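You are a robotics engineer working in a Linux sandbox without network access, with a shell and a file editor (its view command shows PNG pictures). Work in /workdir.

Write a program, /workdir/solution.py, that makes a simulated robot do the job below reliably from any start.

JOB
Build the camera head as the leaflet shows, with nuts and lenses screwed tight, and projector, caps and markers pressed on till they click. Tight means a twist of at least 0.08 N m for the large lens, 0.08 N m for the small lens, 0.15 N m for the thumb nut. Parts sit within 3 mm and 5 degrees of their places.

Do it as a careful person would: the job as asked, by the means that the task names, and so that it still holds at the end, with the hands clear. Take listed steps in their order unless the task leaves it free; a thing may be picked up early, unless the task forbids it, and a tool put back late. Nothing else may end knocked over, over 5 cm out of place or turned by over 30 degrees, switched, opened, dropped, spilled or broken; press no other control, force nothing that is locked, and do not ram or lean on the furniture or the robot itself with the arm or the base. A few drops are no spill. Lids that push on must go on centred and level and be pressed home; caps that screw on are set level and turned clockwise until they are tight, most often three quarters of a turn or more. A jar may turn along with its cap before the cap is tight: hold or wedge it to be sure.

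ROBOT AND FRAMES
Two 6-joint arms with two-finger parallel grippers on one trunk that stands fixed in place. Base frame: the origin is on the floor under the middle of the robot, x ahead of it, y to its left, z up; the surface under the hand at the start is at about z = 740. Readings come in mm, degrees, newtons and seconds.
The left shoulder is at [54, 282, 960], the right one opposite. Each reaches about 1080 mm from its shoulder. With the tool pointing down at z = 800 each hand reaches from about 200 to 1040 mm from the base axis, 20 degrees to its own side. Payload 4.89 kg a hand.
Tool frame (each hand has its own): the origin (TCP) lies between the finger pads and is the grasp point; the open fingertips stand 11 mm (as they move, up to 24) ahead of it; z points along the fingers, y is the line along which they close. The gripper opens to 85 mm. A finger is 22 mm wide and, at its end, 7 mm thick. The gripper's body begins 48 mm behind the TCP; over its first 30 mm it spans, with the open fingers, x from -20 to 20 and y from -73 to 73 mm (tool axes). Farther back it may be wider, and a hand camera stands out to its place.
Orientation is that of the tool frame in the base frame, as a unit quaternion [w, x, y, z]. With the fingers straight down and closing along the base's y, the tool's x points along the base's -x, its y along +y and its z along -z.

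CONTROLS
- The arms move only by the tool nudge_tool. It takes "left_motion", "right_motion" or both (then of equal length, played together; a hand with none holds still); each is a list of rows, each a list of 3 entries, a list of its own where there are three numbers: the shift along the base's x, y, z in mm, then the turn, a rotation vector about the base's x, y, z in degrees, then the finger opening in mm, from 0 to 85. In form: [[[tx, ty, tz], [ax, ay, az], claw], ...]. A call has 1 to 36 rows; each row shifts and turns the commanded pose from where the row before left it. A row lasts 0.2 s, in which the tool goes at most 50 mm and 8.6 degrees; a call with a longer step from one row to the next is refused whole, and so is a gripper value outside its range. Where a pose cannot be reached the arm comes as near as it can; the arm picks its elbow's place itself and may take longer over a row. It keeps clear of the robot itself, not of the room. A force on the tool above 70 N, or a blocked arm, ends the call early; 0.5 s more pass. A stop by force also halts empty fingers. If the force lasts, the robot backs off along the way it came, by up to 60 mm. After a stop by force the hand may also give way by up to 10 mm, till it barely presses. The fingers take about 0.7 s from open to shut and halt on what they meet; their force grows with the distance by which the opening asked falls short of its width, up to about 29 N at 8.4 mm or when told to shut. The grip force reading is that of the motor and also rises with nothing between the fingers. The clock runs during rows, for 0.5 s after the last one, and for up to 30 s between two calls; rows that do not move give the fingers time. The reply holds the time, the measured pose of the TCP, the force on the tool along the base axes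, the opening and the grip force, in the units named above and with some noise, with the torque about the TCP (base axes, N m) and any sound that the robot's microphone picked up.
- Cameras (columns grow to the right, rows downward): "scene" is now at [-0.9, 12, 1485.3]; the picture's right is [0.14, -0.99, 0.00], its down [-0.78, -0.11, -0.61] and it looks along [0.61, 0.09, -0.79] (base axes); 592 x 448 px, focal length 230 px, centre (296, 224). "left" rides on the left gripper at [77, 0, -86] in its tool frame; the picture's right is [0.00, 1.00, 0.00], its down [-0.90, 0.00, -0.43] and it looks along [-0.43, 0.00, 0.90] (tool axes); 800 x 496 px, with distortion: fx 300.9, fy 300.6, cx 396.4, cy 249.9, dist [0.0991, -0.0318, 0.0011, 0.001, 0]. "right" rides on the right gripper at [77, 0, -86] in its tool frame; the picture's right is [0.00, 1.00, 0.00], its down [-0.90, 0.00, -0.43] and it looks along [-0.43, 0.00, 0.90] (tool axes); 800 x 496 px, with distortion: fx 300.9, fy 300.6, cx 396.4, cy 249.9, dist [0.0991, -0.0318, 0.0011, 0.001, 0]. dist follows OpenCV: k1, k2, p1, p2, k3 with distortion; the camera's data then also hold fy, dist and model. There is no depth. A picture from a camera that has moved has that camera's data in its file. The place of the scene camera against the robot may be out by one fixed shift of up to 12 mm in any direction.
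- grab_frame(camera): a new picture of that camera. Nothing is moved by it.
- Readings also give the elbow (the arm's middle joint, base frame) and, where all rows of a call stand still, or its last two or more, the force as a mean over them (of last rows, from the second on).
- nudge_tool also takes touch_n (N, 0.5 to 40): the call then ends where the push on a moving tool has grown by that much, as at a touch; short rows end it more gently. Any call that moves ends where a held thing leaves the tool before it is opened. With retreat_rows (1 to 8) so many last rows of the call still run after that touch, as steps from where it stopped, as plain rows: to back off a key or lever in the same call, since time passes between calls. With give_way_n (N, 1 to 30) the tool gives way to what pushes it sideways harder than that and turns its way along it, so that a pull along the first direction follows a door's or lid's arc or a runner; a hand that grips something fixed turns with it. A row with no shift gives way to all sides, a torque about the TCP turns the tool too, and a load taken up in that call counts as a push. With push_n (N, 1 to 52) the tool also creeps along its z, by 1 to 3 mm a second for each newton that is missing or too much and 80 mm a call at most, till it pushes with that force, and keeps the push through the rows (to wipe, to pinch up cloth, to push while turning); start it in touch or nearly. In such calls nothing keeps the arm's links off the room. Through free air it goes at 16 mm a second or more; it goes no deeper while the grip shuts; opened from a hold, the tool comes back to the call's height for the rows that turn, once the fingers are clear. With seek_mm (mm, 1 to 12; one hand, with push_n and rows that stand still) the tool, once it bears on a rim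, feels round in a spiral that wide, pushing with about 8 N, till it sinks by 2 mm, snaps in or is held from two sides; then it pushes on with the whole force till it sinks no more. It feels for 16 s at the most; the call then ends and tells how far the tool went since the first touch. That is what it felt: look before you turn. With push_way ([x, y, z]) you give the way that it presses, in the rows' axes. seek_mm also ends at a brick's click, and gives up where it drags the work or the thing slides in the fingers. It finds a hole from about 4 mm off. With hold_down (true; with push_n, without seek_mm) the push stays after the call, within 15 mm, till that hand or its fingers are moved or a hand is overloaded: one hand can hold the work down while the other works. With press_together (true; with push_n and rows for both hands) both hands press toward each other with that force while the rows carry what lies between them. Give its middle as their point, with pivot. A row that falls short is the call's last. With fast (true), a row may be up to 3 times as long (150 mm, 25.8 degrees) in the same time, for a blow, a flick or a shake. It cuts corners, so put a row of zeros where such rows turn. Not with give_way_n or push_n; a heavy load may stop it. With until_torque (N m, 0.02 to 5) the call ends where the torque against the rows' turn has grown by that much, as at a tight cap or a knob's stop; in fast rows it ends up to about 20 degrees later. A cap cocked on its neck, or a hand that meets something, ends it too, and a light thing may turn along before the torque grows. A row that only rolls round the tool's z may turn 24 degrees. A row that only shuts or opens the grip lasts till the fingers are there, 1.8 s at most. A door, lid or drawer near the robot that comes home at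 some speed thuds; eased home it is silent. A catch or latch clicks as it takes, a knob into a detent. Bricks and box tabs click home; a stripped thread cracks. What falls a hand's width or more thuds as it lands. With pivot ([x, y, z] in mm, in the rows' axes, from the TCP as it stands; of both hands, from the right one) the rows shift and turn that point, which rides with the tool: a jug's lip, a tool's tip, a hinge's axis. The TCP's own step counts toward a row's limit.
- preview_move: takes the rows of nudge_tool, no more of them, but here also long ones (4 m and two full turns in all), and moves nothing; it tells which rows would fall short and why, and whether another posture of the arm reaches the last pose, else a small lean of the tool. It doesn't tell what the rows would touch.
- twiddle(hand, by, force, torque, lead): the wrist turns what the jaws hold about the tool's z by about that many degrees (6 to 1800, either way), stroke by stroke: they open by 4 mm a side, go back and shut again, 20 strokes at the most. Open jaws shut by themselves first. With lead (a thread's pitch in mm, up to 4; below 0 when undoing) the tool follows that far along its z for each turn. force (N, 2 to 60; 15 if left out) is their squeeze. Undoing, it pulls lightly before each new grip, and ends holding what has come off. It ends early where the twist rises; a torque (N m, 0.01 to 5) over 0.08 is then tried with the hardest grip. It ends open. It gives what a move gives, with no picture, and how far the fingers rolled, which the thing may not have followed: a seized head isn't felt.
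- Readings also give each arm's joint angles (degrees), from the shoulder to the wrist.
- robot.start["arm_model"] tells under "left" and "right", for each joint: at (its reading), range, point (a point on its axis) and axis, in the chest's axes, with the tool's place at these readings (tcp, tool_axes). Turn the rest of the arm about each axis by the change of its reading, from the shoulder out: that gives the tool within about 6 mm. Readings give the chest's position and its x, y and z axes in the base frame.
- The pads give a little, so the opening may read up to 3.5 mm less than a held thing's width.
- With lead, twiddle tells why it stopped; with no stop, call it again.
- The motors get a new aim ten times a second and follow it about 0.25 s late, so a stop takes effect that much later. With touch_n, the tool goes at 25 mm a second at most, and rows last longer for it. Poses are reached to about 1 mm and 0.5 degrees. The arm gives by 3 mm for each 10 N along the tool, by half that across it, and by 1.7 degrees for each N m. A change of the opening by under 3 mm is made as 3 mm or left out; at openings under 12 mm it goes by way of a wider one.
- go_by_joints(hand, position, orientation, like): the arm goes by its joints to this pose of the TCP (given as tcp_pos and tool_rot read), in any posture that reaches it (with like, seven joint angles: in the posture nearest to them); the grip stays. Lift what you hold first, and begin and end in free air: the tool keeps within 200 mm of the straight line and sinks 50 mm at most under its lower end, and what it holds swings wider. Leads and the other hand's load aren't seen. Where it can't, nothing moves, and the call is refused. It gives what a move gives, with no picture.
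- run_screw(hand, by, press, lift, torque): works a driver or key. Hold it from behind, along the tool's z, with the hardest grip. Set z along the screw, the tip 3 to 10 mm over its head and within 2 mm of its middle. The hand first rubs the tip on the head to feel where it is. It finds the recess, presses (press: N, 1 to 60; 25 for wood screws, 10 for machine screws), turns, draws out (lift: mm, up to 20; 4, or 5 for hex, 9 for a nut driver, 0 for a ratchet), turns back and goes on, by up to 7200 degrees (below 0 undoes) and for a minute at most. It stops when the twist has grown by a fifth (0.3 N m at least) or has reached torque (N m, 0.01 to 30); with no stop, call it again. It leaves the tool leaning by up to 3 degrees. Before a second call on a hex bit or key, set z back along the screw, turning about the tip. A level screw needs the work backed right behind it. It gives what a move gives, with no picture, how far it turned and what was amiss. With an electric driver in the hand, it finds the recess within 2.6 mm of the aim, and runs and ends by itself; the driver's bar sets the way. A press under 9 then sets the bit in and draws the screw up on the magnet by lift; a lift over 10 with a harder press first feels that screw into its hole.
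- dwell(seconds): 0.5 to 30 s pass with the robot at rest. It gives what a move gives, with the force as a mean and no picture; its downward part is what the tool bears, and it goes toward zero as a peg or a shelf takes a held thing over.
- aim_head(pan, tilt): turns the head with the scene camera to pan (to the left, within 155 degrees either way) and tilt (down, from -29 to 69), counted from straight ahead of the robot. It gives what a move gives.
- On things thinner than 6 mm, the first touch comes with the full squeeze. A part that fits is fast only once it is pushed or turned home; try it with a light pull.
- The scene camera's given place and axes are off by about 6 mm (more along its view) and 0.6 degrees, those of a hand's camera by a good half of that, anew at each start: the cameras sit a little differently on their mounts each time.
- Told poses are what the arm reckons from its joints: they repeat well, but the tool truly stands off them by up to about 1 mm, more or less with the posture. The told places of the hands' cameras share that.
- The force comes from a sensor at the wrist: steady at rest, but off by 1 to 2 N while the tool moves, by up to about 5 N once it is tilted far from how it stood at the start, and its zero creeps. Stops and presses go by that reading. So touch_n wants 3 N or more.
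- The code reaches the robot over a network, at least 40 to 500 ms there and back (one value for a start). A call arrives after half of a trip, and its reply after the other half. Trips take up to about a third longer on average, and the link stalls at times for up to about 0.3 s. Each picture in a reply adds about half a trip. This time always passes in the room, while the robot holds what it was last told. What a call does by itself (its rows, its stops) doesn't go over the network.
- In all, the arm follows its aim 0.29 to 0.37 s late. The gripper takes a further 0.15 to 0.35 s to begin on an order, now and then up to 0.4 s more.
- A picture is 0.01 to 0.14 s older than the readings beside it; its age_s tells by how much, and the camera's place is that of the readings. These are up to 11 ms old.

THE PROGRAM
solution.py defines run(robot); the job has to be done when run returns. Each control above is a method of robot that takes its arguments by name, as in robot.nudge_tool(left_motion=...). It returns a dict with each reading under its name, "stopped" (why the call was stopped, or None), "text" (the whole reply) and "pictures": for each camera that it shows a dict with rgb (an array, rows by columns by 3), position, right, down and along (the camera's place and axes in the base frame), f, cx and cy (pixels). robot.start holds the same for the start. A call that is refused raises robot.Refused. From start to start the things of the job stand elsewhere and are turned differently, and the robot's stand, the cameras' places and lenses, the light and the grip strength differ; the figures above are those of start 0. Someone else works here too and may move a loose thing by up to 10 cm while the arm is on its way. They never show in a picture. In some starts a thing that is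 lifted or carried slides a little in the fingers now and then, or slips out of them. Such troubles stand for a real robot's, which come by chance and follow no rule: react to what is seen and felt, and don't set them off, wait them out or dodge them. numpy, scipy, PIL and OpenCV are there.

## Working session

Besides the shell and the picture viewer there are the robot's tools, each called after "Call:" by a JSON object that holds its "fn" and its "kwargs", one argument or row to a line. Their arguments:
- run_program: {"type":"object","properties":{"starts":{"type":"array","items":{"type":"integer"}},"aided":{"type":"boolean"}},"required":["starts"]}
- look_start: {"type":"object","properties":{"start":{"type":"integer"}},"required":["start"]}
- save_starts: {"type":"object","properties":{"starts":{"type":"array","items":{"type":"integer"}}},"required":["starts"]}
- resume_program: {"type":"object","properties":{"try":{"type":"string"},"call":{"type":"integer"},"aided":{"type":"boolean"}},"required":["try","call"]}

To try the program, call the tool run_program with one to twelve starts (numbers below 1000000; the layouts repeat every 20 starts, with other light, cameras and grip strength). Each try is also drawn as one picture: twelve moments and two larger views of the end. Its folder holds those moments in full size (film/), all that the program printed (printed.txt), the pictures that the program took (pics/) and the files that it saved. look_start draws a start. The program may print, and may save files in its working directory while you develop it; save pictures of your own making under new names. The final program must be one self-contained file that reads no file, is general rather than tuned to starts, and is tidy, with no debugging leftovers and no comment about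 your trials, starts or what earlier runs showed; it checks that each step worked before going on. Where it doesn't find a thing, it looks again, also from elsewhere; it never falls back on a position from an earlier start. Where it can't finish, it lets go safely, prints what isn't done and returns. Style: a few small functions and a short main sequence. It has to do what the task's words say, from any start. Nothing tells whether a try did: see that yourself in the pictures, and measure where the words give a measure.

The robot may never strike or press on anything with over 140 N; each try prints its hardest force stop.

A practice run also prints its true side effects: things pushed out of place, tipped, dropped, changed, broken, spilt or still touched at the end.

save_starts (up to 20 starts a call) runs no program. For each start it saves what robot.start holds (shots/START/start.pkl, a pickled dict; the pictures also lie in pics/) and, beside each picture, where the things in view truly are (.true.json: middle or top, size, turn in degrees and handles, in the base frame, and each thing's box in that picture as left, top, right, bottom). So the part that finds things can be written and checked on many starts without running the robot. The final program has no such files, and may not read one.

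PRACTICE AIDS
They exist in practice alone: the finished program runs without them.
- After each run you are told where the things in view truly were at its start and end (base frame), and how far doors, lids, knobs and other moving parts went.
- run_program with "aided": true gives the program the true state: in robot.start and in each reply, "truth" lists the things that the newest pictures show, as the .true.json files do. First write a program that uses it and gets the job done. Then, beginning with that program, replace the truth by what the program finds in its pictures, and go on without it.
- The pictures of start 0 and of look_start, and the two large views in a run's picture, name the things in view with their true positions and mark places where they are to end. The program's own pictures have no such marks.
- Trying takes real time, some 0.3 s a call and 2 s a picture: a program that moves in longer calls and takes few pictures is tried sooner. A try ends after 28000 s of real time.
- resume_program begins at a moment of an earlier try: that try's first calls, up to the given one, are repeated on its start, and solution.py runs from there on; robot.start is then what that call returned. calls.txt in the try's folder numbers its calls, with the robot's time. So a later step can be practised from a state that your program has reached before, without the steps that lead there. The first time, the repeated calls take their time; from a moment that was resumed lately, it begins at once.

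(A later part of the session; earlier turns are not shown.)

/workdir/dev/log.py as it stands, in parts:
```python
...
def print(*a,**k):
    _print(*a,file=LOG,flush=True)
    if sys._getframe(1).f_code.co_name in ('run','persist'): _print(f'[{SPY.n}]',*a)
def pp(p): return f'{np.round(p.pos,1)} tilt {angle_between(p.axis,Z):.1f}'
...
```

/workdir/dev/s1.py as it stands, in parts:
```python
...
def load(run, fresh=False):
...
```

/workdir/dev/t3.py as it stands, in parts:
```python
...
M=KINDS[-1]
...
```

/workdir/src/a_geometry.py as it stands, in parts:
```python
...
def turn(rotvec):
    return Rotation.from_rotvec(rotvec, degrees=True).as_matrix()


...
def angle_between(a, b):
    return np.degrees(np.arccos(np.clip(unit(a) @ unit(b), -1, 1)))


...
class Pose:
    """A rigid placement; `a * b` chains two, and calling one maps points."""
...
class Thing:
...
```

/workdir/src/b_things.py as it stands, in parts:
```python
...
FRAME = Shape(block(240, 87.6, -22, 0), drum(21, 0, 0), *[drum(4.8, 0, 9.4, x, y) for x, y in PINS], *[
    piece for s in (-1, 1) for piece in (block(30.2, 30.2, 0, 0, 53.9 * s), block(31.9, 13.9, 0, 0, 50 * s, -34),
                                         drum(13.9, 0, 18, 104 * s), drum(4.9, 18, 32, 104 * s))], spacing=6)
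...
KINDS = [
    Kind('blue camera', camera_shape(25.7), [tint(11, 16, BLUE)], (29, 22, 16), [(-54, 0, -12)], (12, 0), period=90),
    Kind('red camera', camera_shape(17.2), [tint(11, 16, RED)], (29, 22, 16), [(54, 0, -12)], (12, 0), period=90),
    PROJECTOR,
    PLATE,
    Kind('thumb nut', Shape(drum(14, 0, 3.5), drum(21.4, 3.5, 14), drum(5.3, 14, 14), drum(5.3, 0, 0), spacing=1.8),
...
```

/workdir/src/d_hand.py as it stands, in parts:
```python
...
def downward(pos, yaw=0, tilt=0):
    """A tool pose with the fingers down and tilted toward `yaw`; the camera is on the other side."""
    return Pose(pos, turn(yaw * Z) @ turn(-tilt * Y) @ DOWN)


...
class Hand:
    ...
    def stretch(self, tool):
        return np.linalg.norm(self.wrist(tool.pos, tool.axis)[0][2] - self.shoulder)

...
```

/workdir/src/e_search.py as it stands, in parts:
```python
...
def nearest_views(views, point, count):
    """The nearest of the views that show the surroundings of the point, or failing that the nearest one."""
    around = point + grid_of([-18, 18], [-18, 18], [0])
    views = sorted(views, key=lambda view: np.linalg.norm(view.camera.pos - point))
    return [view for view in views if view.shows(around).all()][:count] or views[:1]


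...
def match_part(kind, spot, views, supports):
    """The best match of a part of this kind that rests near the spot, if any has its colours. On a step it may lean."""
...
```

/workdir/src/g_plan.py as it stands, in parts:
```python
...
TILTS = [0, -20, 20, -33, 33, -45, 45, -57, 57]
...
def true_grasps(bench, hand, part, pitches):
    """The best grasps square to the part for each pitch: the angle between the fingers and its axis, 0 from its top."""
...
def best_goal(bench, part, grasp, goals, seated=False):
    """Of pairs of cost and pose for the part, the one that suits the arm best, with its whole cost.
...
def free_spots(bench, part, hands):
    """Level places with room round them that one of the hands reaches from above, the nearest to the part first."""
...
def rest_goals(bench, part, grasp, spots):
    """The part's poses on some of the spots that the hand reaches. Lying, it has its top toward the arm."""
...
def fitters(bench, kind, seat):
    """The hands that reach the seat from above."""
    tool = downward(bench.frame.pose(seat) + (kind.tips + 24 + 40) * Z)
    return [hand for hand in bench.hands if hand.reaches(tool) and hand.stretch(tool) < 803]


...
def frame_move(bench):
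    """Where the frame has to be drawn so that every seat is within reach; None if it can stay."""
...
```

Call:
{"fn": "run_program", "kwargs": {
  "starts": [60,67,69,79,76,78,70,75,66,63,71,73],
  "aided": true
}}

```text
start 60: the program ran to its end; ended at 1493 s after 456 calls; force stops 0; side effects: none; picture: runs/024_start60/film.png
truly, at the start (base frame, mm): camera head frame middle [624.0, 75.0, 767.0], turned -89.0 degrees; blue camera middle [534.0, 290.0, 768.0], turned 25.0 degrees; red camera middle [725.0, 39.0, 760.0], turned 8.0 degrees; clamp plate middle [658.0, -230.0, 761.0], turned -90.0 degrees; large lens middle [782.0, 378.0, 760.0], turned 97.0 degrees; large lens cap middle [643.0, 489.0, 745.0], turned 121.0 degrees; small lens middle [459.0, 108.0, 756.0], turned 133.0 degrees; small lens cap middle [761.0, 181.0, 745.0], turned -139.0 degrees; dot projector middle [708.0, 357.0, 758.0], turned -170.0 degrees; thumb nut middle [801.0, -114.0, 747.0], turned 70.0 degrees; thumb nut middle [362.0, 52.0, 747.0], turned -23.0 degrees; tracking marker middle [523.0, 59.0, 748.0], turned 53.0 degrees; tracking marker middle [740.0, -17.0, 748.0], turned 120.0 degrees; tracking marker middle [524.0, 6.0, 748.0], turned 47.0 degrees; parts board middle [596.0, -231.0, 748.0], turned -90.0 degrees; parts board middle [630.0, 335.0, 746.0], turned -90.0 degrees
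truly, at the end (base frame, mm): camera head frame middle [619.0, 78.0, 767.0], turned -86.0 degrees; blue camera middle [615.0, 132.0, 770.0], turned 4.0 degrees; red camera middle [623.0, 25.0, 770.0], turned 4.0 degrees; clamp plate middle [619.0, 79.0, 784.0], turned -85.0 degrees; large lens middle [615.0, 132.0, 807.0], turned 103.0 degrees; large lens cap middle [615.0, 132.0, 826.0], turned 109.0 degrees; small lens middle [623.0, 25.0, 803.0], turned 137.0 degrees; small lens cap middle [623.0, 25.0, 818.0], turned -150.0 degrees; dot projector middle [619.0, 78.0, 770.0], turned -158.0 degrees; thumb nut middle [626.0, -25.0, 795.0], turned -8.0 degrees; thumb nut middle [611.0, 182.0, 795.0], turned -46.0 degrees; tracking marker middle [648.0, 161.0, 784.0], turned -5.0 degrees; tracking marker middle [656.0, 55.0, 784.0], turned -151.0 degrees; tracking marker middle [590.0, -4.0, 784.0], turned 52.0 degrees
[456] all parts are mounted
[456] END calls 456 pics 113 t 1493 cpu 170

start 67: the program ran to its end; ended at 1884 s after 582 calls; force stops 0; side effects: none; picture: runs/024_start67/film.png
truly, at the start (base frame, mm): camera head frame middle [709.0, 38.0, 767.0], turned -88.0 degrees; blue camera middle [618.0, 12.0, 760.0], turned 154.0 degrees; red camera middle [595.0, 194.0, 760.0], turned -5.0 degrees; clamp plate middle [739.0, -266.0, 761.0], turned -95.0 degrees; large lens middle [910.0, 451.0, 760.0], turned 98.0 degrees; large lens cap middle [882.0, 5.0, 745.0], turned -179.0 degrees; small lens middle [681.0, 239.0, 764.0], turned -42.0 degrees; small lens cap middle [595.0, 130.0, 745.0], turned 157.0 degrees; dot projector middle [739.0, 336.0, 758.0], turned 146.0 degrees; thumb nut middle [647.0, -357.0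, 755.0], turned 20.0 degrees; thumb nut middle [826.0, 13.0, 747.0], turned 147.0 degrees; tracking marker middle [480.0, -288.0, 748.0], turned -4.0 degrees; tracking marker middle [824.0, -58.0, 748.0], turned -10.0 degrees; tracking marker middle [881.0, -247.0, 748.0], turned -72.0 degrees; parts board middle [677.0, -261.0, 748.0], turned -95.0 degrees; parts board middle [712.0, 286.0, 746.0], turned -89.0 degrees
truly, at the end (base frame, mm): camera head frame middle [706.0, 38.0, 767.0], turned -86.0 degrees; blue camera middle [703.0, 92.0, 770.0], turned -175.0 degrees; red camera middle [710.0, -16.0, 770.0], turned 4.0 degrees; clamp plate middle [707.0, 39.0, 784.0], turned -86.0 degrees; large lens middle [703.0, 92.0, 807.0], turned 91.0 degrees; large lens cap middle [703.0, 92.0, 826.0], turned 179.0 degrees; small lens middle [710.0, -16.0, 803.0], turned -67.0 degrees; small lens cap middle [710.0, -16.0, 818.0], turned 145.0 degrees; dot projector middle [706.0, 38.0, 770.0], turned 48.0 degrees; thumb nut middle [713.0, -66.0, 795.0], turned -31.0 degrees; thumb nut middle [699.0, 142.0, 795.0], turned -175.0 degrees; tracking marker middle [676.0, -44.0, 784.0], turned -93.0 degrees; tracking marker middle [736.0, 120.0, 784.0], turned -17.0 degrees; tracking marker middle [743.0, 15.0, 784.0], turned -168.0 degrees
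[78] the red camera has moved; looking again
[508] the tracking marker has moved; looking again
[582] all parts are mounted
[582] END calls 582 pics 163 t 1884 cpu 259

start 69: the program ran to its end; ended at 1563 s after 467 calls; force stops 0; side effects: none; picture: runs/024_start69/film.png
truly, at the start (base frame, mm): camera head frame middle [684.0, 3.0, 767.0], turned -3.0 degrees; blue camera middle [636.0, 288.0, 768.0], turned 82.0 degrees; red camera middle [640.0, 113.0, 760.0], turned 36.0 degrees; clamp plate middle [742.0, -245.0, 761.0], turned -90.0 degrees; large lens middle [482.0, 118.0, 760.0], turned 32.0 degrees; large lens cap middle [531.0, 310.0, 753.0], turned -124.0 degrees; small lens middle [720.0, 162.0, 756.0], turned -169.0 degrees; small lens cap middle [775.0, 374.0, 745.0], turned 168.0 degrees; dot projector middle [471.0, 50.0, 750.0], turned -143.0 degrees; thumb nut middle [683.0, -78.0, 747.0], turned 99.0 degrees; thumb nut middle [517.0, -119.0, 747.0], turned -81.0 degrees; tracking marker middle [845.0, -216.0, 748.0], turned 75.0 degrees; tracking marker middle [592.0, -456.0, 748.0], turned 47.0 degrees; tracking marker middle [776.0, -86.0, 748.0], turned 58.0 degrees; parts board middle [566.0, 313.0, 746.0], turned -98.0 degrees; parts board middle [680.0, -245.0, 748.0], turned -90.0 degrees
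truly, at the end (base frame, mm): camera head frame middle [682.0, 1.0, 767.0], turned -2.0 degrees; blue camera middle [628.0, 3.0, 770.0], turned -2.0 degrees; red camera middle [737.0, 0.0, 770.0], turned -1.0 degrees; clamp plate middle [682.0, 1.0, 784.0], turned 178.0 degrees; large lens middle [628.0, 3.0, 807.0], turned 90.0 degrees; large lens cap middle [628.0, 3.0, 826.0], turned 136.0 degrees; small lens middle [737.0, 0.0, 803.0], turned -170.0 degrees; small lens cap middle [737.0, 0.0, 818.0], turned 137.0 degrees; dot projector middle [682.0, 1.0, 770.0], turned 167.0 degrees; thumb nut middle [578.0, 5.0, 795.0], turned 162.0 degrees; thumb nut middle [786.0, -2.0, 795.0], turned -109.0 degrees; tracking marker middle [710.0, 36.0, 784.0], turned 165.0 degrees; tracking marker middle [761.0, -36.0, 784.0], turned -19.0 degrees; tracking marker middle [604.0, 39.0, 784.0], turned -4.0 degrees; parts board middle [566.0, 313.0, 746.0], turned -98.0 degrees
[467] all parts are mounted
[467] END calls 467 pics 114 t 1563 cpu 187

start 79: the program ran to its end; ended at 1679 s after 509 calls; force stops 0; side effects: none; picture: runs/024_start79/film.png
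truly, at the start (base frame, mm): camera head frame middle [564.0, 112.0, 767.0], turned 15.0 degrees; blue camera middle [559.0, 223.0, 760.0], turned 55.0 degrees; red camera middle [646.0, 243.0, 760.0], turned 121.0 degrees; clamp plate middle [692.0, -145.0, 761.0], turned -90.0 degrees; large lens middle [419.0, 336.0, 760.0], turned 76.0 degrees; large lens cap middle [562.0, 490.0, 752.0], turned -167.0 degrees; small lens middle [702.0, 521.0, 756.0], turned 61.0 degrees; small lens cap middle [757.0, 375.0, 750.0], turned 104.0 degrees; dot projector middle [714.0, 233.0, 750.0], turned -57.0 degrees; thumb nut middle [444.0, -143.0, 747.0], turned 161.0 degrees; thumb nut middle [755.0, 133.0, 747.0], turned -75.0 degrees; tracking marker middle [526.0, 35.0, 748.0], turned -16.0 degrees; tracking marker middle [774.0, -180.0, 748.0], turned -46.0 degrees; tracking marker middle [777.0, -137.0, 748.0], turned -138.0 degrees; parts board middle [630.0, -145.0, 748.0], turned -90.0 degrees; parts board middle [645.0, 390.0, 746.0], turned -94.0 degrees
truly, at the end (base frame, mm): camera head frame middle [563.0, 112.0, 767.0], turned 14.0 degrees; blue camera middle [511.0, 98.0, 770.0], turned 14.0 degrees; red camera middle [616.0, 125.0, 770.0], turned 105.0 degrees; clamp plate middle [564.0, 111.0, 784.0], turned -165.0 degrees; large lens middle [511.0, 98.0, 807.0], turned -18.0 degrees; large lens cap middle [511.0, 98.0, 826.0], turned 169.0 degrees; small lens middle [616.0, 125.0, 803.0], turned 15.0 degrees; small lens cap middle [616.0, 125.0, 818.0], turned 88.0 degrees; dot projector middle [563.0, 112.0, 770.0], turned 158.0 degrees; thumb nut middle [463.0, 86.0, 795.0], turned 58.0 degrees; thumb nut middle [664.0, 138.0, 795.0], turned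 -104.0 degrees; tracking marker middle [477.0, 126.0, 784.0], turned 143.0 degrees; tracking marker middle [650.0, 98.0, 784.0], turned 51.0 degrees; tracking marker middle [580.0, 152.0, 784.0], turned -108.0 degrees
[227] the large lens has moved; looking again
[509] all parts are mounted
[509] END calls 509 pics 134 t 1679 cpu 283

start 76: the program ran to its end; ended at 1716 s after 545 calls; force stops 0; side effects: none; picture: runs/024_start76/film.png
truly, at the start (base frame, mm): camera head frame middle [809.0, -71.0, 767.0], turned -88.0 degrees; blue camera middle [793.0, 348.0, 754.0], turned 116.0 degrees; red camera middle [725.0, 253.0, 768.0], turned -112.0 degrees; clamp plate middle [847.0, -366.0, 761.0], turned -101.0 degrees; large lens middle [952.0, -78.0, 760.0], turned -58.0 degrees; large lens cap middle [795.0, 225.0, 753.0], turned 137.0 degrees; small lens middle [616.0, -57.0, 756.0], turned -136.0 degrees; small lens cap middle [618.0, 77.0, 745.0], turned -43.0 degrees; dot projector middle [1098.0, 235.0, 750.0], turned -71.0 degrees; thumb nut middle [909.0, -148.0, 747.0], turned 161.0 degrees; thumb nut middle [714.0, -15.0, 747.0], turned 156.0 degrees; tracking marker middle [915.0, 5.0, 748.0], turned -5.0 degrees; tracking marker middle [702.0, -143.0, 748.0], turned 151.0 degrees; tracking marker middle [608.0, -366.0, 748.0], turned -169.0 degrees; parts board middle [786.0, -354.0, 748.0], turned -101.0 degrees; parts board middle [801.0, 214.0, 746.0], turned -88.0 degrees
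truly, at the end (base frame, mm): camera head frame middle [808.0, -70.0, 767.0], turned -88.0 degrees; red camera middle [810.0, -124.0, 770.0], turned -178.0 degrees; clamp plate middle [808.0, -69.0, 784.0], turned -88.0 degrees; large lens middle [806.0, -16.0, 807.0], turned -69.0 degrees; large lens cap middle [806.0, -16.0, 826.0], turned 139.0 degrees; small lens middle [810.0, -124.0, 803.0], turned -161.0 degrees; small lens cap middle [810.0, -124.0, 818.0], turned -71.0 degrees; dot projector middle [808.0, -70.0, 770.0], turned 34.0 degrees; thumb nut middle [812.0, -174.0, 795.0], turned 98.0 degrees; thumb nut middle [804.0, 34.0, 795.0], turned -162.0 degrees; tracking marker middle [840.0, 11.0, 784.0], turned 70.0 degrees; tracking marker middle [776.0, -151.0, 784.0], turned -73.0 degrees
[545] all parts are mounted
[545] END calls 545 pics 132 t 1716 cpu 207

start 78: the program ran to its end; ended at 2305 s after 857 calls; force stops 0; side effects: none; picture: runs/024_start78/film.png
truly, at the start (base frame, mm): camera head frame middle [865.0, -9.0, 767.0], turned 59.0 degrees; blue camera middle [863.0, 331.0, 768.0], turned 173.0 degrees; red camera middle [989.0, 308.0, 760.0], turned -104.0 degrees; clamp plate middle [859.0, -356.0, 761.0], turned -104.0 degrees; large lens middle [1004.0, 368.0, 760.0], turned -49.0 degrees; large lens cap middle [626.0, 160.0, 745.0], turned 160.0 degrees; small lens middle [698.0, 97.0, 756.0], turned 35.0 degrees; small lens cap middle [764.0, 282.0, 753.0], turned -38.0 degrees; dot projector middle [720.0, 373.0, 750.0], turned 103.0 degrees; thumb nut middle [753.0, -312.0, 755.0], turned -27.0 degrees; thumb nut middle [708.0, -100.0, 747.0], turned -97.0 degrees; tracking marker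 middle [947.0, -258.0, 748.0], turned -106.0 degrees; tracking marker middle [660.0, -439.0, 748.0], turned -145.0 degrees; tracking marker middle [570.0, -426.0, 748.0], turned -123.0 degrees; parts board middle [830.0, 235.0, 746.0], turned -90.0 degrees; parts board middle [798.0, -341.0, 748.0], turned -104.0 degrees
truly, at the end (base frame, mm): camera head frame middle [837.0, 0.0, 767.0], turned 71.0 degrees; red camera middle [855.0, 51.0, 770.0], turned -109.0 degrees; clamp plate middle [837.0, 0.0, 784.0], turned 71.0 degrees; large lens middle [820.0, -51.0, 807.0], turned -64.0 degrees; large lens cap middle [820.0, -51.0, 826.0], turned 112.0 degrees; small lens middle [855.0, 51.0, 803.0], turned 32.0 degrees; small lens cap middle [855.0, 51.0, 818.0], turned -41.0 degrees; dot projector middle [837.0, 0.0, 770.0], turned 22.0 degrees; thumb nut middle [870.0, 99.0, 795.0], turned 9.0 degrees; tracking marker middle [778.0, -64.0, 784.0], turned 66.0 degrees; tracking marker middle [812.0, 36.0, 784.0], turned -145.0 degrees; tracking marker middle [570.0, -426.0, 748.0], turned -123.0 degrees
[519] the tracking marker is out of reach; looking again
[554] the tracking marker is out of reach; looking again
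[589] the tracking marker is out of reach; looking again
[642] the tracking marker is out of reach; looking again
[695] the tracking marker is out of reach; looking again
[748] the tracking marker is out of reach; looking again
[801] the tracking marker is out of reach; looking again
[854] the tracking marker is out of reach; looking again
[857] not done: tracking marker
[857] END calls 857 pics 279 t 2305 cpu 392

start 70: the program ran to its end; ended at 1617 s after 455 calls; force stops 0; side effects: none; picture: runs/024_start70/film.png
truly, at the start (base frame, mm): camera head frame middle [688.0, 47.0, 767.0], turned -88.0 degrees; blue camera middle [847.0, 250.0, 760.0], turned -116.0 degrees; red camera middle [867.0, 349.0, 760.0], turned 5.0 degrees; clamp plate middle [740.0, -259.0, 761.0], turned -86.0 degrees; large lens middle [528.0, 111.0, 760.0], turned -111.0 degrees; large lens cap middle [616.0, 394.0, 751.0], turned -139.0 degrees; small lens middle [597.0, -62.0, 756.0], turned -148.0 degrees; small lens cap middle [697.0, 451.0, 745.0], turned 43.0 degrees; dot projector middle [724.0, 233.0, 758.0], turned 70.0 degrees; thumb nut middle [599.0, 130.0, 747.0], turned -46.0 degrees; thumb nut middle [607.0, -9.0, 747.0], turned 117.0 degrees; tracking marker middle [764.0, 93.0, 748.0], turned 179.0 degrees; tracking marker middle [788.0, -98.0, 748.0], turned 72.0 degrees; tracking marker middle [509.0, -63.0, 748.0], turned -134.0 degrees; parts board middle [678.0, -264.0, 748.0], turned -86.0 degrees; parts board middle [680.0, 285.0, 746.0], turned -90.0 degrees
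truly, at the end (base frame, mm): camera head frame middle [684.0, 47.0, 767.0], turned -87.0 degrees; blue camera middle [682.0, 101.0, 770.0], turned -87.0 degrees; red camera middle [687.0, -7.0, 770.0], turned 3.0 degrees; clamp plate middle [684.0, 47.0, 784.0], turned 93.0 degrees; large lens middle [682.0, 101.0, 807.0], turned -123.0 degrees; large lens cap middle [682.0, 101.0, 826.0], turned 165.0 degrees; small lens middle [687.0, -7.0, 803.0], turned -146.0 degrees; small lens cap middle [687.0, -7.0, 818.0], turned 0.0 degrees; dot projector middle [684.0, 47.0, 770.0], turned 29.0 degrees; thumb nut middle [679.0, 151.0, 795.0], turned -28.0 degrees; thumb nut middle [689.0, -57.0, 795.0], turned 71.0 degrees; tracking marker middle [715.0, 129.0, 784.0], turned -171.0 degrees; tracking marker middle [720.0, 23.0, 784.0], turned -58.0 degrees; tracking marker middle [653.0, -34.0, 784.0], turned 145.0 degrees
[455] all parts are mounted
[455] END calls 455 pics 114 t 1617 cpu 192

start 75: the program ran to its end; ended at 1665 s after 493 calls; force stops 0; side effects: none; picture: runs/024_start75/film.png
truly, at the start (base frame, mm): camera head frame middle [672.0, 31.0, 767.0], turned -87.0 degrees; blue camera middle [871.0, 340.0, 754.0], turned 0.0 degrees; red camera middle [479.0, 206.0, 760.0], turned -162.0 degrees; clamp plate middle [742.0, -245.0, 761.0], turned -90.0 degrees; large lens middle [794.0, 372.0, 768.0], turned 169.0 degrees; large lens cap middle [657.0, 377.0, 753.0], turned -126.0 degrees; small lens middle [775.0, -64.0, 756.0], turned -178.0 degrees; small lens cap middle [574.0, 114.0, 745.0], turned 90.0 degrees; dot projector middle [576.0, 16.0, 750.0], turned -101.0 degrees; thumb nut middle [762.0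, 104.0, 747.0], turned 3.0 degrees; thumb nut middle [665.0, -435.0, 747.0], turned 106.0 degrees; tracking marker middle [661.0, -199.0, 756.0], turned -109.0 degrees; tracking marker middle [832.0, -237.0, 748.0], turned -16.0 degrees; tracking marker middle [541.0, -87.0, 748.0], turned 88.0 degrees; parts board middle [680.0, -245.0, 748.0], turned -90.0 degrees; parts board middle [722.0, 319.0, 746.0], turned -95.0 degrees
truly, at the end (base frame, mm): camera head frame middle [672.0, 31.0, 767.0], turned -87.0 degrees; blue camera middle [669.0, 85.0, 770.0], turned -177.0 degrees; red camera middle [674.0, -23.0, 770.0], turned -178.0 degrees; clamp plate middle [672.0, 31.0, 784.0], turned -88.0 degrees; large lens middle [669.0, 85.0, 807.0], turned 175.0 degrees; large lens cap middle [669.0, 85.0, 826.0], turned -139.0 degrees; small lens middle [674.0, -23.0, 803.0], turned 169.0 degrees; small lens cap middle [674.0, -23.0, 818.0], turned 77.0 degrees; dot projector middle [672.0, 31.0, 770.0], turned 8.0 degrees; thumb nut middle [667.0, 135.0, 795.0], turned 29.0 degrees; thumb nut middle [676.0, -73.0, 795.0], turned 55.0 degrees; tracking marker middle [708.0, 7.0, 784.0], turned -176.0 degrees; tracking marker middle [640.0, -50.0, 784.0], turned -81.0 degrees; tracking marker middle [703.0, 113.0, 784.0], turned 147.0 degrees
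[493] all parts are mounted
[493] END calls 493 pics 121 t 1664 cpu 156

start 66: the program ran to its end; ended at 1769 s after 523 calls; force stops 0; side effects: none; picture: runs/024_start66/film.png
truly, at the start (base frame, mm): camera head frame middle [725.0, 49.0, 767.0], turned 6.0 degrees; blue camera middle [717.0, 241.0, 765.0], turned 134.0 degrees; red camera middle [857.0, 157.0, 768.0], turned 177.0 degrees; clamp plate middle [900.0, -266.0, 761.0], turned -91.0 degrees; large lens middle [676.0, 301.0, 760.0], turned 15.0 degrees; large lens cap middle [600.0, 161.0, 745.0], turned 58.0 degrees; small lens middle [797.0, 143.0, 764.0], turned -110.0 degrees; small lens cap middle [751.0, 370.0, 745.0], turned 49.0 degrees; dot projector middle [636.0, -81.0, 750.0], turned -70.0 degrees; thumb nut middle [977.0, 2.0, 747.0], turned 168.0 degrees; thumb nut middle [655.0, -155.0, 747.0], turned 96.0 degrees; tracking marker middle [678.0, -369.0, 748.0], turned -112.0 degrees; tracking marker middle [907.0, -33.0, 748.0], turned 120.0 degrees; tracking marker middle [844.0, -333.0, 756.0], turned 60.0 degrees; parts board middle [830.0, 235.0, 746.0], turned -90.0 degrees; parts board middle [838.0, -265.0, 748.0], turned -91.0 degrees
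truly, at the end (base frame, mm): camera head frame middle [722.0, 49.0, 767.0], turned 6.0 degrees; blue camera middle [668.0, 44.0, 770.0], turned 95.0 degrees; red camera middle [775.0, 54.0, 770.0], turned -174.0 degrees; clamp plate middle [721.0, 49.0, 784.0], turned -175.0 degrees; large lens middle [668.0, 44.0, 807.0], turned -85.0 degrees; large lens cap middle [668.0, 44.0, 826.0], turned 108.0 degrees; small lens middle [775.0, 54.0, 803.0], turned -119.0 degrees; small lens cap middle [775.0, 54.0, 818.0], turned -36.0 degrees; dot projector middle [722.0, 49.0, 770.0], turned -28.0 degrees; thumb nut middle [825.0, 59.0, 795.0], turned 179.0 degrees; thumb nut middle [618.0, 39.0, 795.0], turned -12.0 degrees; tracking marker middle [805.0, 22.0, 784.0], turned 87.0 degrees; tracking marker middle [639.0, 76.0, 784.0], turned -177.0 degrees; tracking marker middle [744.0, 86.0, 784.0], turned -84.0 degrees
[301] the fingers did not close on the large lens cap; looking again
[523] all parts are mounted
[523] END calls 523 pics 135 t 1768 cpu 208

start 63: the program ran to its end; ended at 1535 s after 556 calls; force stops 0; side effects: none; picture: runs/024_start63/film.png
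truly, at the start (base frame, mm): camera head frame middle [745.0, 182.0, 767.0], turned -17.0 degrees; blue camera middle [743.0, 291.0, 768.0], turned 81.0 degrees; red camera middle [680.0, 464.0, 768.0], turned 69.0 degrees; clamp plate middle [799.0, -153.0, 761.0], turned -95.0 degrees; large lens middle [700.0, 66.0, 760.0], turned -14.0 degrees; large lens cap middle [649.0, 581.0, 745.0], turned 90.0 degrees; small lens middle [628.0, 306.0, 764.0], turned 165.0 degrees; small lens cap middle [807.0, 541.0, 745.0], turned -18.0 degrees; dot projector middle [690.0, 327.0, 758.0], turned 157.0 degrees; thumb nut middle [581.0, 105.0, 747.0], turned -150.0 degrees; thumb nut middle [756.0, 74.0, 747.0], turned -117.0 degrees; tracking marker middle [567.0, -152.0, 748.0], turned -84.0 degrees; tracking marker middle [589.0, -209.0, 748.0], turned -108.0 degrees; tracking marker middle [757.0, 11.0, 748.0], turned -25.0 degrees; parts board middle [708.0, 384.0, 746.0], turned -86.0 degrees; parts board middle [738.0, -148.0, 748.0], turned -95.0 degrees
truly, at the end (base frame, mm): camera head frame middle [744.0, 182.0, 767.0], turned -17.0 degrees; blue camera middle [693.0, 198.0, 770.0], turned 163.0 degrees; red camera middle [796.0, 166.0, 770.0], turned 73.0 degrees; clamp plate middle [745.0, 182.0, 784.0], turned -17.0 degrees; large lens middle [700.0, 66.0, 760.0], turned -14.0 degrees; large lens cap middle [649.0, 581.0, 745.0], turned 90.0 degrees; small lens middle [676.0, 374.0, 764.0], turned 170.0 degrees; small lens cap middle [807.0, 541.0, 745.0], turned -18.0 degrees; dot projector middle [744.0, 182.0, 770.0], turned 61.0 degrees; thumb nut middle [645.0, 213.0, 795.0], turned -50.0 degrees; thumb nut middle [753.0, 72.0, 747.0],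 turned -121.0 degrees; tracking marker middle [567.0, -152.0, 748.0], turned -84.0 degrees; tracking marker middle [589.0, -209.0, 748.0], turned -108.0 degrees; tracking marker middle [757.0, 11.0, 748.0], turned -25.0 degrees
[196] the thumb nut slipped out of the fingers; looking again
[247] the thumb nut is out of reach; looking again
[298] the thumb nut is out of reach; looking again
[349] the thumb nut is out of reach; looking again
[400] the thumb nut is out of reach; looking again
[451] the thumb nut is out of reach; looking again
[502] the thumb nut is out of reach; looking again
[553] the thumb nut is out of reach; looking again
[556] not done: thumb nut, large lens, small lens, large lens cap, small lens cap, tracking marker, tracking marker, tracking marker
[556] END calls 556 pics 228 t 1535 cpu 1238

start 71: the program ran to its end; ended at 1567 s after 455 calls; force stops 0; side effects: none; picture: runs/024_start71/film.png
truly, at the start (base frame, mm): camera head frame middle [783.0, 133.0, 767.0], turned -91.0 degrees; blue camera middle [698.0, 215.0, 760.0], turned 84.0 degrees; red camera middle [584.0, 492.0, 760.0], turned -34.0 degrees; clamp plate middle [741.0, -134.0, 761.0], turned -73.0 degrees; large lens middle [614.0, 212.0, 760.0], turned -157.0 degrees; large lens cap middle [969.0, 507.0, 745.0], turned 153.0 degrees; small lens middle [669.0, 446.0, 764.0], turned 17.0 degrees; small lens cap middle [778.0, 515.0, 745.0], turned -84.0 degrees; dot projector middle [747.0, 453.0, 758.0], turned 176.0 degrees; thumb nut middle [863.0, 223.0, 747.0], turned -116.0 degrees; tracking marker middle [689.0, -161.0, 756.0], turned 171.0 degrees; tracking marker middle [543.0, -51.0, 748.0], turned 110.0 degrees; tracking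 marker middle [715.0, 69.0, 749.0], turned 4.0 degrees; parts board middle [681.0, -152.0, 748.0], turned -73.0 degrees; parts board middle [757.0, 373.0, 746.0], turned -92.0 degrees
truly, at the end (base frame, mm): camera head frame middle [781.0, 135.0, 767.0], turned -91.0 degrees; blue camera middle [782.0, 189.0, 770.0], turned 89.0 degrees; red camera middle [781.0, 81.0, 770.0], turned -91.0 degrees; clamp plate middle [781.0, 134.0, 784.0], turned 89.0 degrees; large lens middle [782.0, 189.0, 807.0], turned -143.0 degrees; large lens cap middle [782.0, 189.0, 826.0], turned 148.0 degrees; small lens middle [781.0, 81.0, 803.0], turned -15.0 degrees; small lens cap middle [781.0, 81.0, 818.0], turned -114.0 degrees; dot projector middle [781.0, 135.0, 770.0], turned -177.0 degrees; thumb nut middle [783.0, 239.0, 795.0], turned -95.0 degrees; thumb nut middle [780.0, 31.0, 795.0], turned 86.0 degrees; tracking marker middle [745.0, 55.0, 784.0], turned 86.0 degrees
[455] all parts are mounted
[455] END calls 455 pics 114 t 1566 cpu 164

start 73: the program ran to its end; ended at 1475 s after 446 calls; force stops 0; side effects: none; picture: runs/024_start73/film.png
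truly, at the start (base frame, mm): camera head frame middle [558.0, -35.0, 767.0], turned 37.0 degrees; blue camera middle [658.0, 227.0, 768.0], turned 96.0 degrees; red camera middle [756.0, -15.0, 760.0], turned 36.0 degrees; clamp plate middle [763.0, -291.0, 761.0], turned -88.0 degrees; large lens middle [677.0, 288.0, 768.0], turned -13.0 degrees; large lens cap middle [809.0, 351.0, 745.0], turned -116.0 degrees; small lens middle [610.0, 262.0, 764.0], turned 78.0 degrees; small lens cap middle [507.0, 146.0, 745.0], turned -167.0 degrees; dot projector middle [788.0, 86.0, 750.0], turned 117.0 degrees; thumb nut middle [733.0, 90.0, 747.0], turned 27.0 degrees; thumb nut middle [566.0, -230.0, 747.0], turned 59.0 degrees; tracking marker middle [709.0, -325.0, 756.0], turned -160.0 degrees; tracking marker middle [624.0, -212.0, 756.0], turned 48.0 degrees; tracking marker middle [797.0, -119.0, 748.0], turned 26.0 degrees; parts board middle [701.0, -293.0, 748.0], turned -88.0 degrees; parts board middle [680.0, 235.0, 746.0], turned -90.0 degrees
truly, at the end (base frame, mm): camera head frame middle [558.0, -34.0, 767.0], turned 37.0 degrees; blue camera middle [515.0, -66.0, 770.0], turned 37.0 degrees; red camera middle [601.0, -1.0, 770.0], turned 37.0 degrees; clamp plate middle [558.0, -33.0, 784.0], turned 37.0 degrees; large lens middle [515.0, -66.0, 807.0], turned -66.0 degrees; large lens cap middle [515.0, -66.0, 826.0], turned 174.0 degrees; small lens middle [601.0, -1.0, 803.0], turned 53.0 degrees; small lens cap middle [601.0, -1.0, 818.0], turned -168.0 degrees; dot projector middle [558.0, -34.0, 770.0], turned 135.0 degrees; thumb nut middle [641.0, 29.0, 795.0], turned 1.0 degrees; thumb nut middle [474.0, -96.0, 795.0], turned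 -5.0 degrees; tracking marker middle [643.0, -14.0, 784.0], turned 121.0 degrees; tracking marker middle [473.0, -54.0, 784.0], turned 136.0 degrees; tracking marker middle [557.0, 10.0, 784.0], turned -57.0 degrees
[446] all parts are mounted
[446] END calls 446 pics 110 t 1475 cpu 160
```

```bash
cd /workdir && cp solution.py keep/v024.py && awk '/== thumb nut \[104/{f=1} f' runs/024_start63/log.txt | grep -v match_frame | cut -c1-220 | head -24; echo; awk '/== tracking marker \[ 80/{f=1} f' runs/024_start78/log.txt | grep -v match_frame | cut -c1-220 | head -8; echo; grep -B8 "did not close" runs/024_start66/log.txt | cut -c1-200;  grep -B4 "has moved" runs/024_start67/log.txt runs/024_start79/log.txt | cut -c1-200 | grep -v "    match\|inspect pic"
```

```text
== thumb nut [104.   0.  26.] call 185 t 538 cpu 127
    match q0.58 e38
    inspect pic59 q0.58 e38 d[-0.8  0.1 -0.1] a0.3 
    inspect pic59 q0.58 e37 d[-0.  0.  0.] a0.4 
  inspected left [754.9  75.2 747.1] tilt 0 TRUE d[ 1.1 -1.2 -0.1] tilt 0
  take call 189 pitch 0 least 17 open 37 cost 0.0 grip [-0.  -0.  26.8]
    take pic60 q0.53 e34 d[ 0.4  0.1 -0. ] a0.0 TRUE d[ 0.7 -1.3 -0. ] tilt 0
      [196] nudge {} z 788.4 F [0.9, -1.3, -0.6] Tz -0.01 w 0.0 stopped in row 1 (left hand): the held thing left the tool
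the thumb nut slipped out of the fingers; looking again
    match_seated pic82 q0.04 e-5 d[ 0.4  0.2 -0.7] a1.4 TRUE d[-90.6 -81.1 -49.8] tilt 0
  search_frame pic82 ['[-104.5    0.1   33.5] tilt 0 TRUE d[ 1.  -1.3 -0.5] tilt 0'] | true: [(array([-103.,   -1.,   33.]), 0), (array([  42., -104.,  -15.]), 0)]
  survey call 243 t 630 frame [743.8 183.5 762. ] tilt 0.0 missing []
     thumb nut [644. 214. 796.] 0 | large lens [700.  67. 760.] 0 | small lens [675. 375. 764.] 0 | tracking marker [756.  12. 748.] 85 | large lens cap [649. 582. 745.] 0 | small lens cap [807. 542. 746.] 0 | tracking m
== thumb nut [104.   0.  26.] call 243 t 630 cpu 205
    match q0.58 e27
    inspect pic84 q0.55 e22 d[ 0.3 -0.6 -0.8] a2.6 
    inspect pic84 q0.56 e22 d[ 0.  -0.2 -0.2] a2.7 
  inspected left [644.3 214.  795. ] tilt 0 TRUE d[ 0.7 -1.   0. ] tilt 0
the thumb nut is out of reach; looking again
    match_seated pic106 q0.04 e-5 d[ 0.4  0.2 -0. ] a1.3 TRUE d[-90.5 -81.1 -50.5] tilt 0
  search_frame pic106 ['[-103.7    0.1   32.9] tilt 0 TRUE d[ 0.4 -1.2  0.1] tilt 0'] | true: [(array([-103.,   -1.,   33.]), 0), (array([  42., -104.,  -15.]), 0)]
  survey call 294 t 769 frame [743.7 183.6 762. ] tilt 0.0 missing []
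     thumb nut [645. 214. 795.] 0 | large lens [699.  67. 760.] 0 | small lens [675. 375. 765.] 0 | large lens cap [649. 582. 745.] 0 | tracking marker [756.  12. 748.] 85 | small lens cap [807. 542. 745.] 0 | tracking m
== thumb nut [104.   0.  26.] call 294 t 769 cpu 382

== tracking marker [ 80. -35.   0.] call 515 t 1618 cpu 184
    match q0.40 e24
    inspect pic127 q0.40 e24 d[ 0.3 -0.1  0.2] a0.9 
    inspect pic127 q0.40 e24 d[-0.1  0.1  0.1] a0.8 
  inspected right [ 570.  -426.8  748.4] tilt 85 TRUE d[-0.   0.8 -0.4] tilt 85
the tracking marker is out of reach; looking again
  survey call 549 t 1657 frame [837.   -0.4 762. ] tilt 0.0 missing []
     tracking marker [ 569. -427.  748.] 85

      [289] nudge {'push_n': 10, 'until_torque': 0.11199999999999999} z 823.1 F [0.0, 0.3, 1.2] Tz -0.02 w 27.6 stopped in row 3 (left hand): the torque grew by the amount asked
== large lens cap [-54.   0.  58.] call 291 t 1203 cpu 146
    match q0.32 e33
    inspect pic79 q0.30 e30 d[ 0.5  0.  -0.3] a9.9 
    inspect pic79 q0.30 e30 d[-0.   0.2 -0.4] a9.7 
  inspected left [750.1 369.4 745. ] tilt 180 TRUE d[-150.1 -208.4   -0. ] tilt 0
  take call 295 pitch 135 least 34 open 54 cost 3.3 grip [ 4.9  0.  16.7]
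    take pic80 q0.16 e9 d[1.9 0.9 0. ] a0.0 TRUE d[-152.  -209.3   -0. ] tilt 0
the fingers did not close on the large lens cap; looking again
runs/024_start67/log.txt-  inspected left [596.1 194.9 760.6] tilt 0 TRUE d[-1.1 -0.9 -0.6] tilt 0
runs/024_start67/log.txt-  take call 75 pitch 0 least 25 open 45 cost 0.0 grip [-0.   0.  39.3]
runs/024_start67/log.txt-    take pic32 q0.05 e-7 d[3.3 1.4 0. ] a0.0 TRUE d[-20.3  96.8  -0.7] tilt 0
runs/024_start67/log.txt:the red camera has moved; looking again
--
runs/024_start67/log.txt-  inspected left [ 481.  -287.3  748.3] tilt 85 TRUE d[-1.  -0.7 -0.3] tilt 85
runs/024_start67/log.txt-  take call 505 pitch 45 least 15 open 35 cost 2.2 grip [-19.9   0.   44. ]
runs/024_start67/log.txt-    take pic140 q0.11 e0 d[ 0.3  0.5 -0. ] a0.1 TRUE d[-1.3 -1.2 -0.3] tilt 85
runs/024_start67/log.txt:the tracking marker has moved; looking again
--
runs/024_start79/log.txt-  inspected left [418.1 334.5 760.1] tilt 0 TRUE d[ 0.9  1.5 -0.1] tilt 0
runs/024_start79/log.txt-  take call 224 pitch 0 least 30 open 50 cost 1.6 grip [ 0.  0. 38.]
runs/024_start79/log.txt-    take pic66 q0.05 e-9 d[0.2 0.5 0. ] a0.0 TRUE d[-52.4  37.   -0.1] tilt 0
runs/024_start79/log.txt:the large lens has moved; looking again
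```

```bash
cd /workdir && grep -A1 "survey call" runs/024_start66/log.txt | cut -c1-420; cat > dev/t4.py <<'EOF'
from t3 import *
b,views,close=load('024_start78'); c=np.array([570,-426.,748])
b.frame=Thing(FRAME,Pose([837,0,762],turn(71*Z)))
b.mounted=[Thing(k.shape,b.frame.pose*Pose(s),k) for k in KINDS for s in k.seats][:-1]; b.loose=[]
m=match_part(M,c,nearest_views(views,c,3),b.boards); p=Thing(M.shape,m.pose,M); b.loose=[p]; t0=time.time()
print(pp(p.pose)); hands=fitters(b,M,M.seats[2]); print([h.side for h in hands]); spots=free_spots(b,p,hands); print(len(spots),spots[:4])
for h in b.hands:
  for g in true_grasps(b,h,p,TILTS+[-60,60,-90,90]):
    G=list(rest_goals(b,p,g,spots)); print(h.side,round(angle_between(g.grip.axis,-Z)),g.cost,len(G),best_goal(b,p,g,G)[0])
EOF
cd dev; python3 t4.py; python3 s6.py 024_start66:22:751:370 024_start66:22:600:161
```

```text
  survey call 47 t 97 frame [723.9  48.4 762. ] tilt 0.0 missing []
     clamp plate [ 901. -265.  760.] 0 | large lens [675. 301. 760.] 0 | blue camera [716. 240. 766.] 18 | red camera [858. 157. 769.] 0 | tracking marker [906. -33. 748.] 85 | large lens cap [749. 370. 745.] 180 | tracking marker [ 845. -332.  756.] 85 | small lens [798. 143. 764.] 0 | tracking marker [ 678. -368.  748.] 85 | thumb nut [977.   2. 747.] 0 | thumb nut [ 655. -154.  747.] 0 | dot projector [635. -81. 7
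--
  survey call 332 t 1274 frame [720.3  48.2 762. ] tilt 0.0 missing []
     large lens cap [599. 162. 745.] 0 | tracking marker [ 844. -332.  756.] 85 | small lens cap [750. 369. 746.] 0 | tracking marker [906. -34. 748.] 85 | tracking marker [ 678. -368.  748.] 85
[ 585.81 -441.99  746.38] yaw 136.56 axis [-0.723  0.685  0.087]
[]
0 []
right 33 4.643690148110383 0 inf
right 45 3.8920501112990005 0 inf
right 45 3.0936488424885713 0 inf
right 57 3.135867030034551 0 inf
right 57 2.3360851021253772 0 inf
right 60 3.0051113719711084 0 inf
right 60 2.2014933693865126 0 inf
right 90 1.5840702734400418 0 inf
right 90 0.6962255649129769 0 inf
024_start66:22:751:370 spot [748. 368. 750.] [374, 420, 466]
   thumb nut share 1.00 q0.11 e2 [740. 366. 751.] 90
   large lens cap share 0.99 q0.40 e46 [749. 370. 745.] 180
   small lens cap share 0.99 q0.60 e41 [750. 370. 746.] 0
024_start66:22:600:161 spot [598. 160. 750.] [234, 247, 247]
   thumb nut share 1.00 q0.11 e1 [593. 160. 751.] 90
   large lens share 0.14 q0.12 e4 [602. 160. 757.] 90
   small lens share 0.14 q0.10 e0 [606. 155. 756.] 180
   large lens cap share 0.98 q0.56 e45 [600. 161. 746.] 0
   small lens cap share 0.98 q0.19 e8 [604. 160. 745.] 0
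   tracking marker share 0.14 q0.09 e-1 [598. 142. 748.] 85
```

View /workdir/view/a.png

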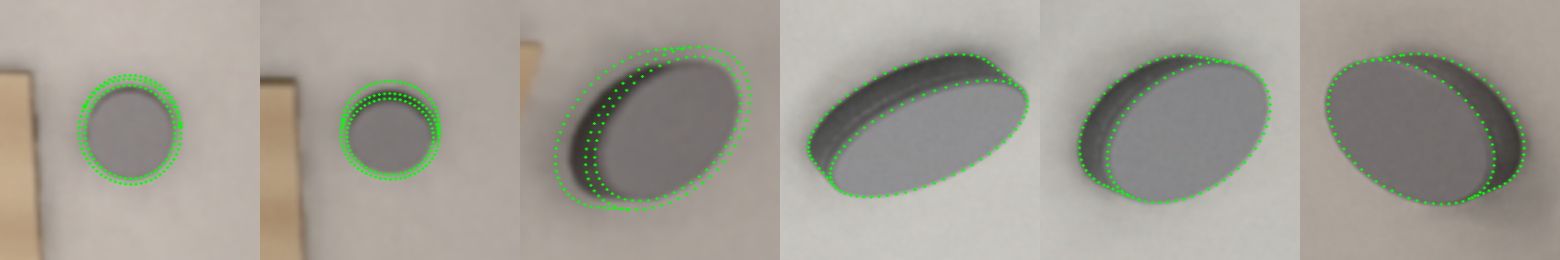

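```bash
cd /workdir && cat dev/s7.py; cat > dev/t5.py <<'EOF'
from t3 import *
b,views,close=load('024_start78')
print(pp(b.frame.pose)); g=frame_move(b); print(pp(g))
for F in (b.frame.pose,g,Pose([837,0,762],turn(71*Z))):
  print([ (k.name[:3],[round(h.stretch(downward(F(s)+(k.tips+64)*Z))) for h in b.hands]) for k in KINDS for s in k.seats])
EOF
cd dev; python3 t5.py; grep "match_frame" ../runs/024_start78/log.txt | head -12 | cut -c1-120;  grep -n "survey call" ../runs/024_start78/log.txt | head -3
```

```text
from s6 import *
for a in sys.argv[1:]:
    run,last=(a+':22').split(':')[:2]; b,views,close=later(run,int(last)); T=truth(run); t0=time.time()
    spots=find_blobs(views,TABLE+10,[b.frame,b.leaflet]+b.loose)
    wanted=[k for k in b.missing() if k is not PLATE]
    if int(last)>22:
        log=open(f'../runs/{run}/log.txt').read(); cur=log[:log.index(f'match_frame pic{last} ')].split('\n== ')[-1]
        i=[i for i,k in enumerate(KINDS) if cur.startswith(k.name+' [')][0]; wanted=[k for k in wanted if KINDS.index(k)>=i]; T=[t for t in T if KINDS.index(t[0])>=i]
    if not os.environ.get('CLOSE'): close=[]
    found=find_parts(wanted,spots,views+close,b.boards,b.things); out=[]; low=[]
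    for k,c,t in T:
        f=min([f for f in found if f.kind is k],key=lambda f:np.linalg.norm(f.middle-c),default=None)
        if f is None or np.linalg.norm(f.middle-c)>6 or abs(f.tilt-t)>20: out.append(f'{k.name} {c} {t} -> '+('None' if f is None else f'{f.middle.round()} {f.tilt:.0f}'))
        else:
            sh=min(colour_share(nearest_views(views,f.middle,3),f.pose(p),bd) for p,bd in k.colours)
            if sh<0.6: low.append(f'{k.name} {sh:.2f}')
    print(a,f'{time.time()-t0:.0f}s',' | '.join(out),'  low:',low,flush=True)
[865.56  -8.35 762.  ] yaw 59.26 axis [0. 0. 1.]
[827.97   5.33 762.  ] yaw 79.26 axis [0. 0. 1.]
[('blu', [757, 809]), ('red', [849, 814]), ('dot', [803, 811]), ('cla', [805, 812]), ('thu', [721, 815]), ('thu', [896, 825]), ('lar', [763, 815]), ('sma', [853, 819]), ('lar', [768, 819]), ('sma', [856, 822]), ('tra', [720, 779]), ('tra', [811, 781]), ('tra', [892, 856])]
[('blu', [742, 788]), ('red', [811, 756]), ('dot', [776, 771]), ('cla', [778, 773]), ('thu', [718, 811]), ('thu', [849, 749]), ('lar', [749, 794]), ('sma', [816, 761]), ('lar', [753, 798]), ('sma', [819, 764]), ('tra', [703, 770]), ('tra', [770, 733]), ('tra', [858, 788])]
[('blu', [742, 792]), ('red', [822, 774]), ('dot', [782, 782]), ('cla', [783, 783]), ('thu', [712, 808]), ('thu', [864, 774]), ('lar', [748, 797]), ('sma', [826, 779]), ('lar', [753, 801]), ('sma', [830, 782]), ('tra', [703, 768]), ('tra', [781, 746]), ('tra', [868, 810])]
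    match_frame pic14 q0.57 e237 d[-1.4  1.7 -0.3] a0.6 TRUE d[1.4 0.3 0.3] tilt 0
    match_frame pic22 q0.55 e229 d[0.6 2.7 0. ] a0.7 TRUE d[-0.6 -0.7 -0. ] tilt 0
    match_frame pic22 q0.55 e229 d[0.7 0.9 0. ] a0.0 TRUE d[-0.6 -0.7 -0. ] tilt 0
    match_frame pic23 q0.57 e158 d[-0.6 -1.1 -0.3] a0.0 TRUE d[-0.   0.4  0.3] tilt 0
    match_frame pic27 q0.16 e22 d[-0.2 -2.5  0. ] a1.5 TRUE d[ 9.3 -3.8 -0. ] tilt 0
    match_frame pic28 q0.16 e16 d[ 1.  -0.2 -0. ] a0.6 TRUE d[ 8.3 -3.6  0. ] tilt 0
    match_frame pic29 q0.17 e26 d[ 0.9 -0.3  0. ] a0.5 TRUE d[ 7.3 -3.2 -0. ] tilt 0
    match_frame pic30 q0.19 e24 d[ 2.5 -0.5  0. ] a1.4 TRUE d[ 4.9 -2.7 -0. ] tilt 0
    match_frame pic31 q0.21 e34 d[ 2.1 -0.8  0. ] a1.1 TRUE d[ 2.8 -1.9 -0. ] tilt 0
    match_frame pic32 q0.23 e32 d[ 2.8 -0.8  0.1] a1.6 TRUE d[-0.  -1.1 -0.1] tilt 0
    match_frame pic42 q0.60 e158 d[ 1.9 -0.3 -0.1] a1.3 TRUE d[-1.9 -0.7  0.1] tilt 0
    match_frame pic43 q0.60 e132 d[-0.  -0.1 -0.2] a0.0 TRUE d[-1.9 -0.7  0.2] tilt 0
6:  survey call 47 t 84 frame [865.6  -8.3 762. ] tilt 0.0 missing []
300:  survey call 549 t 1657 frame [837.   -0.4 762. ] tilt 0.0 missing []
310:  survey call 584 t 1712 frame [838.   -0.7 762. ] tilt 0.0 missing []
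```

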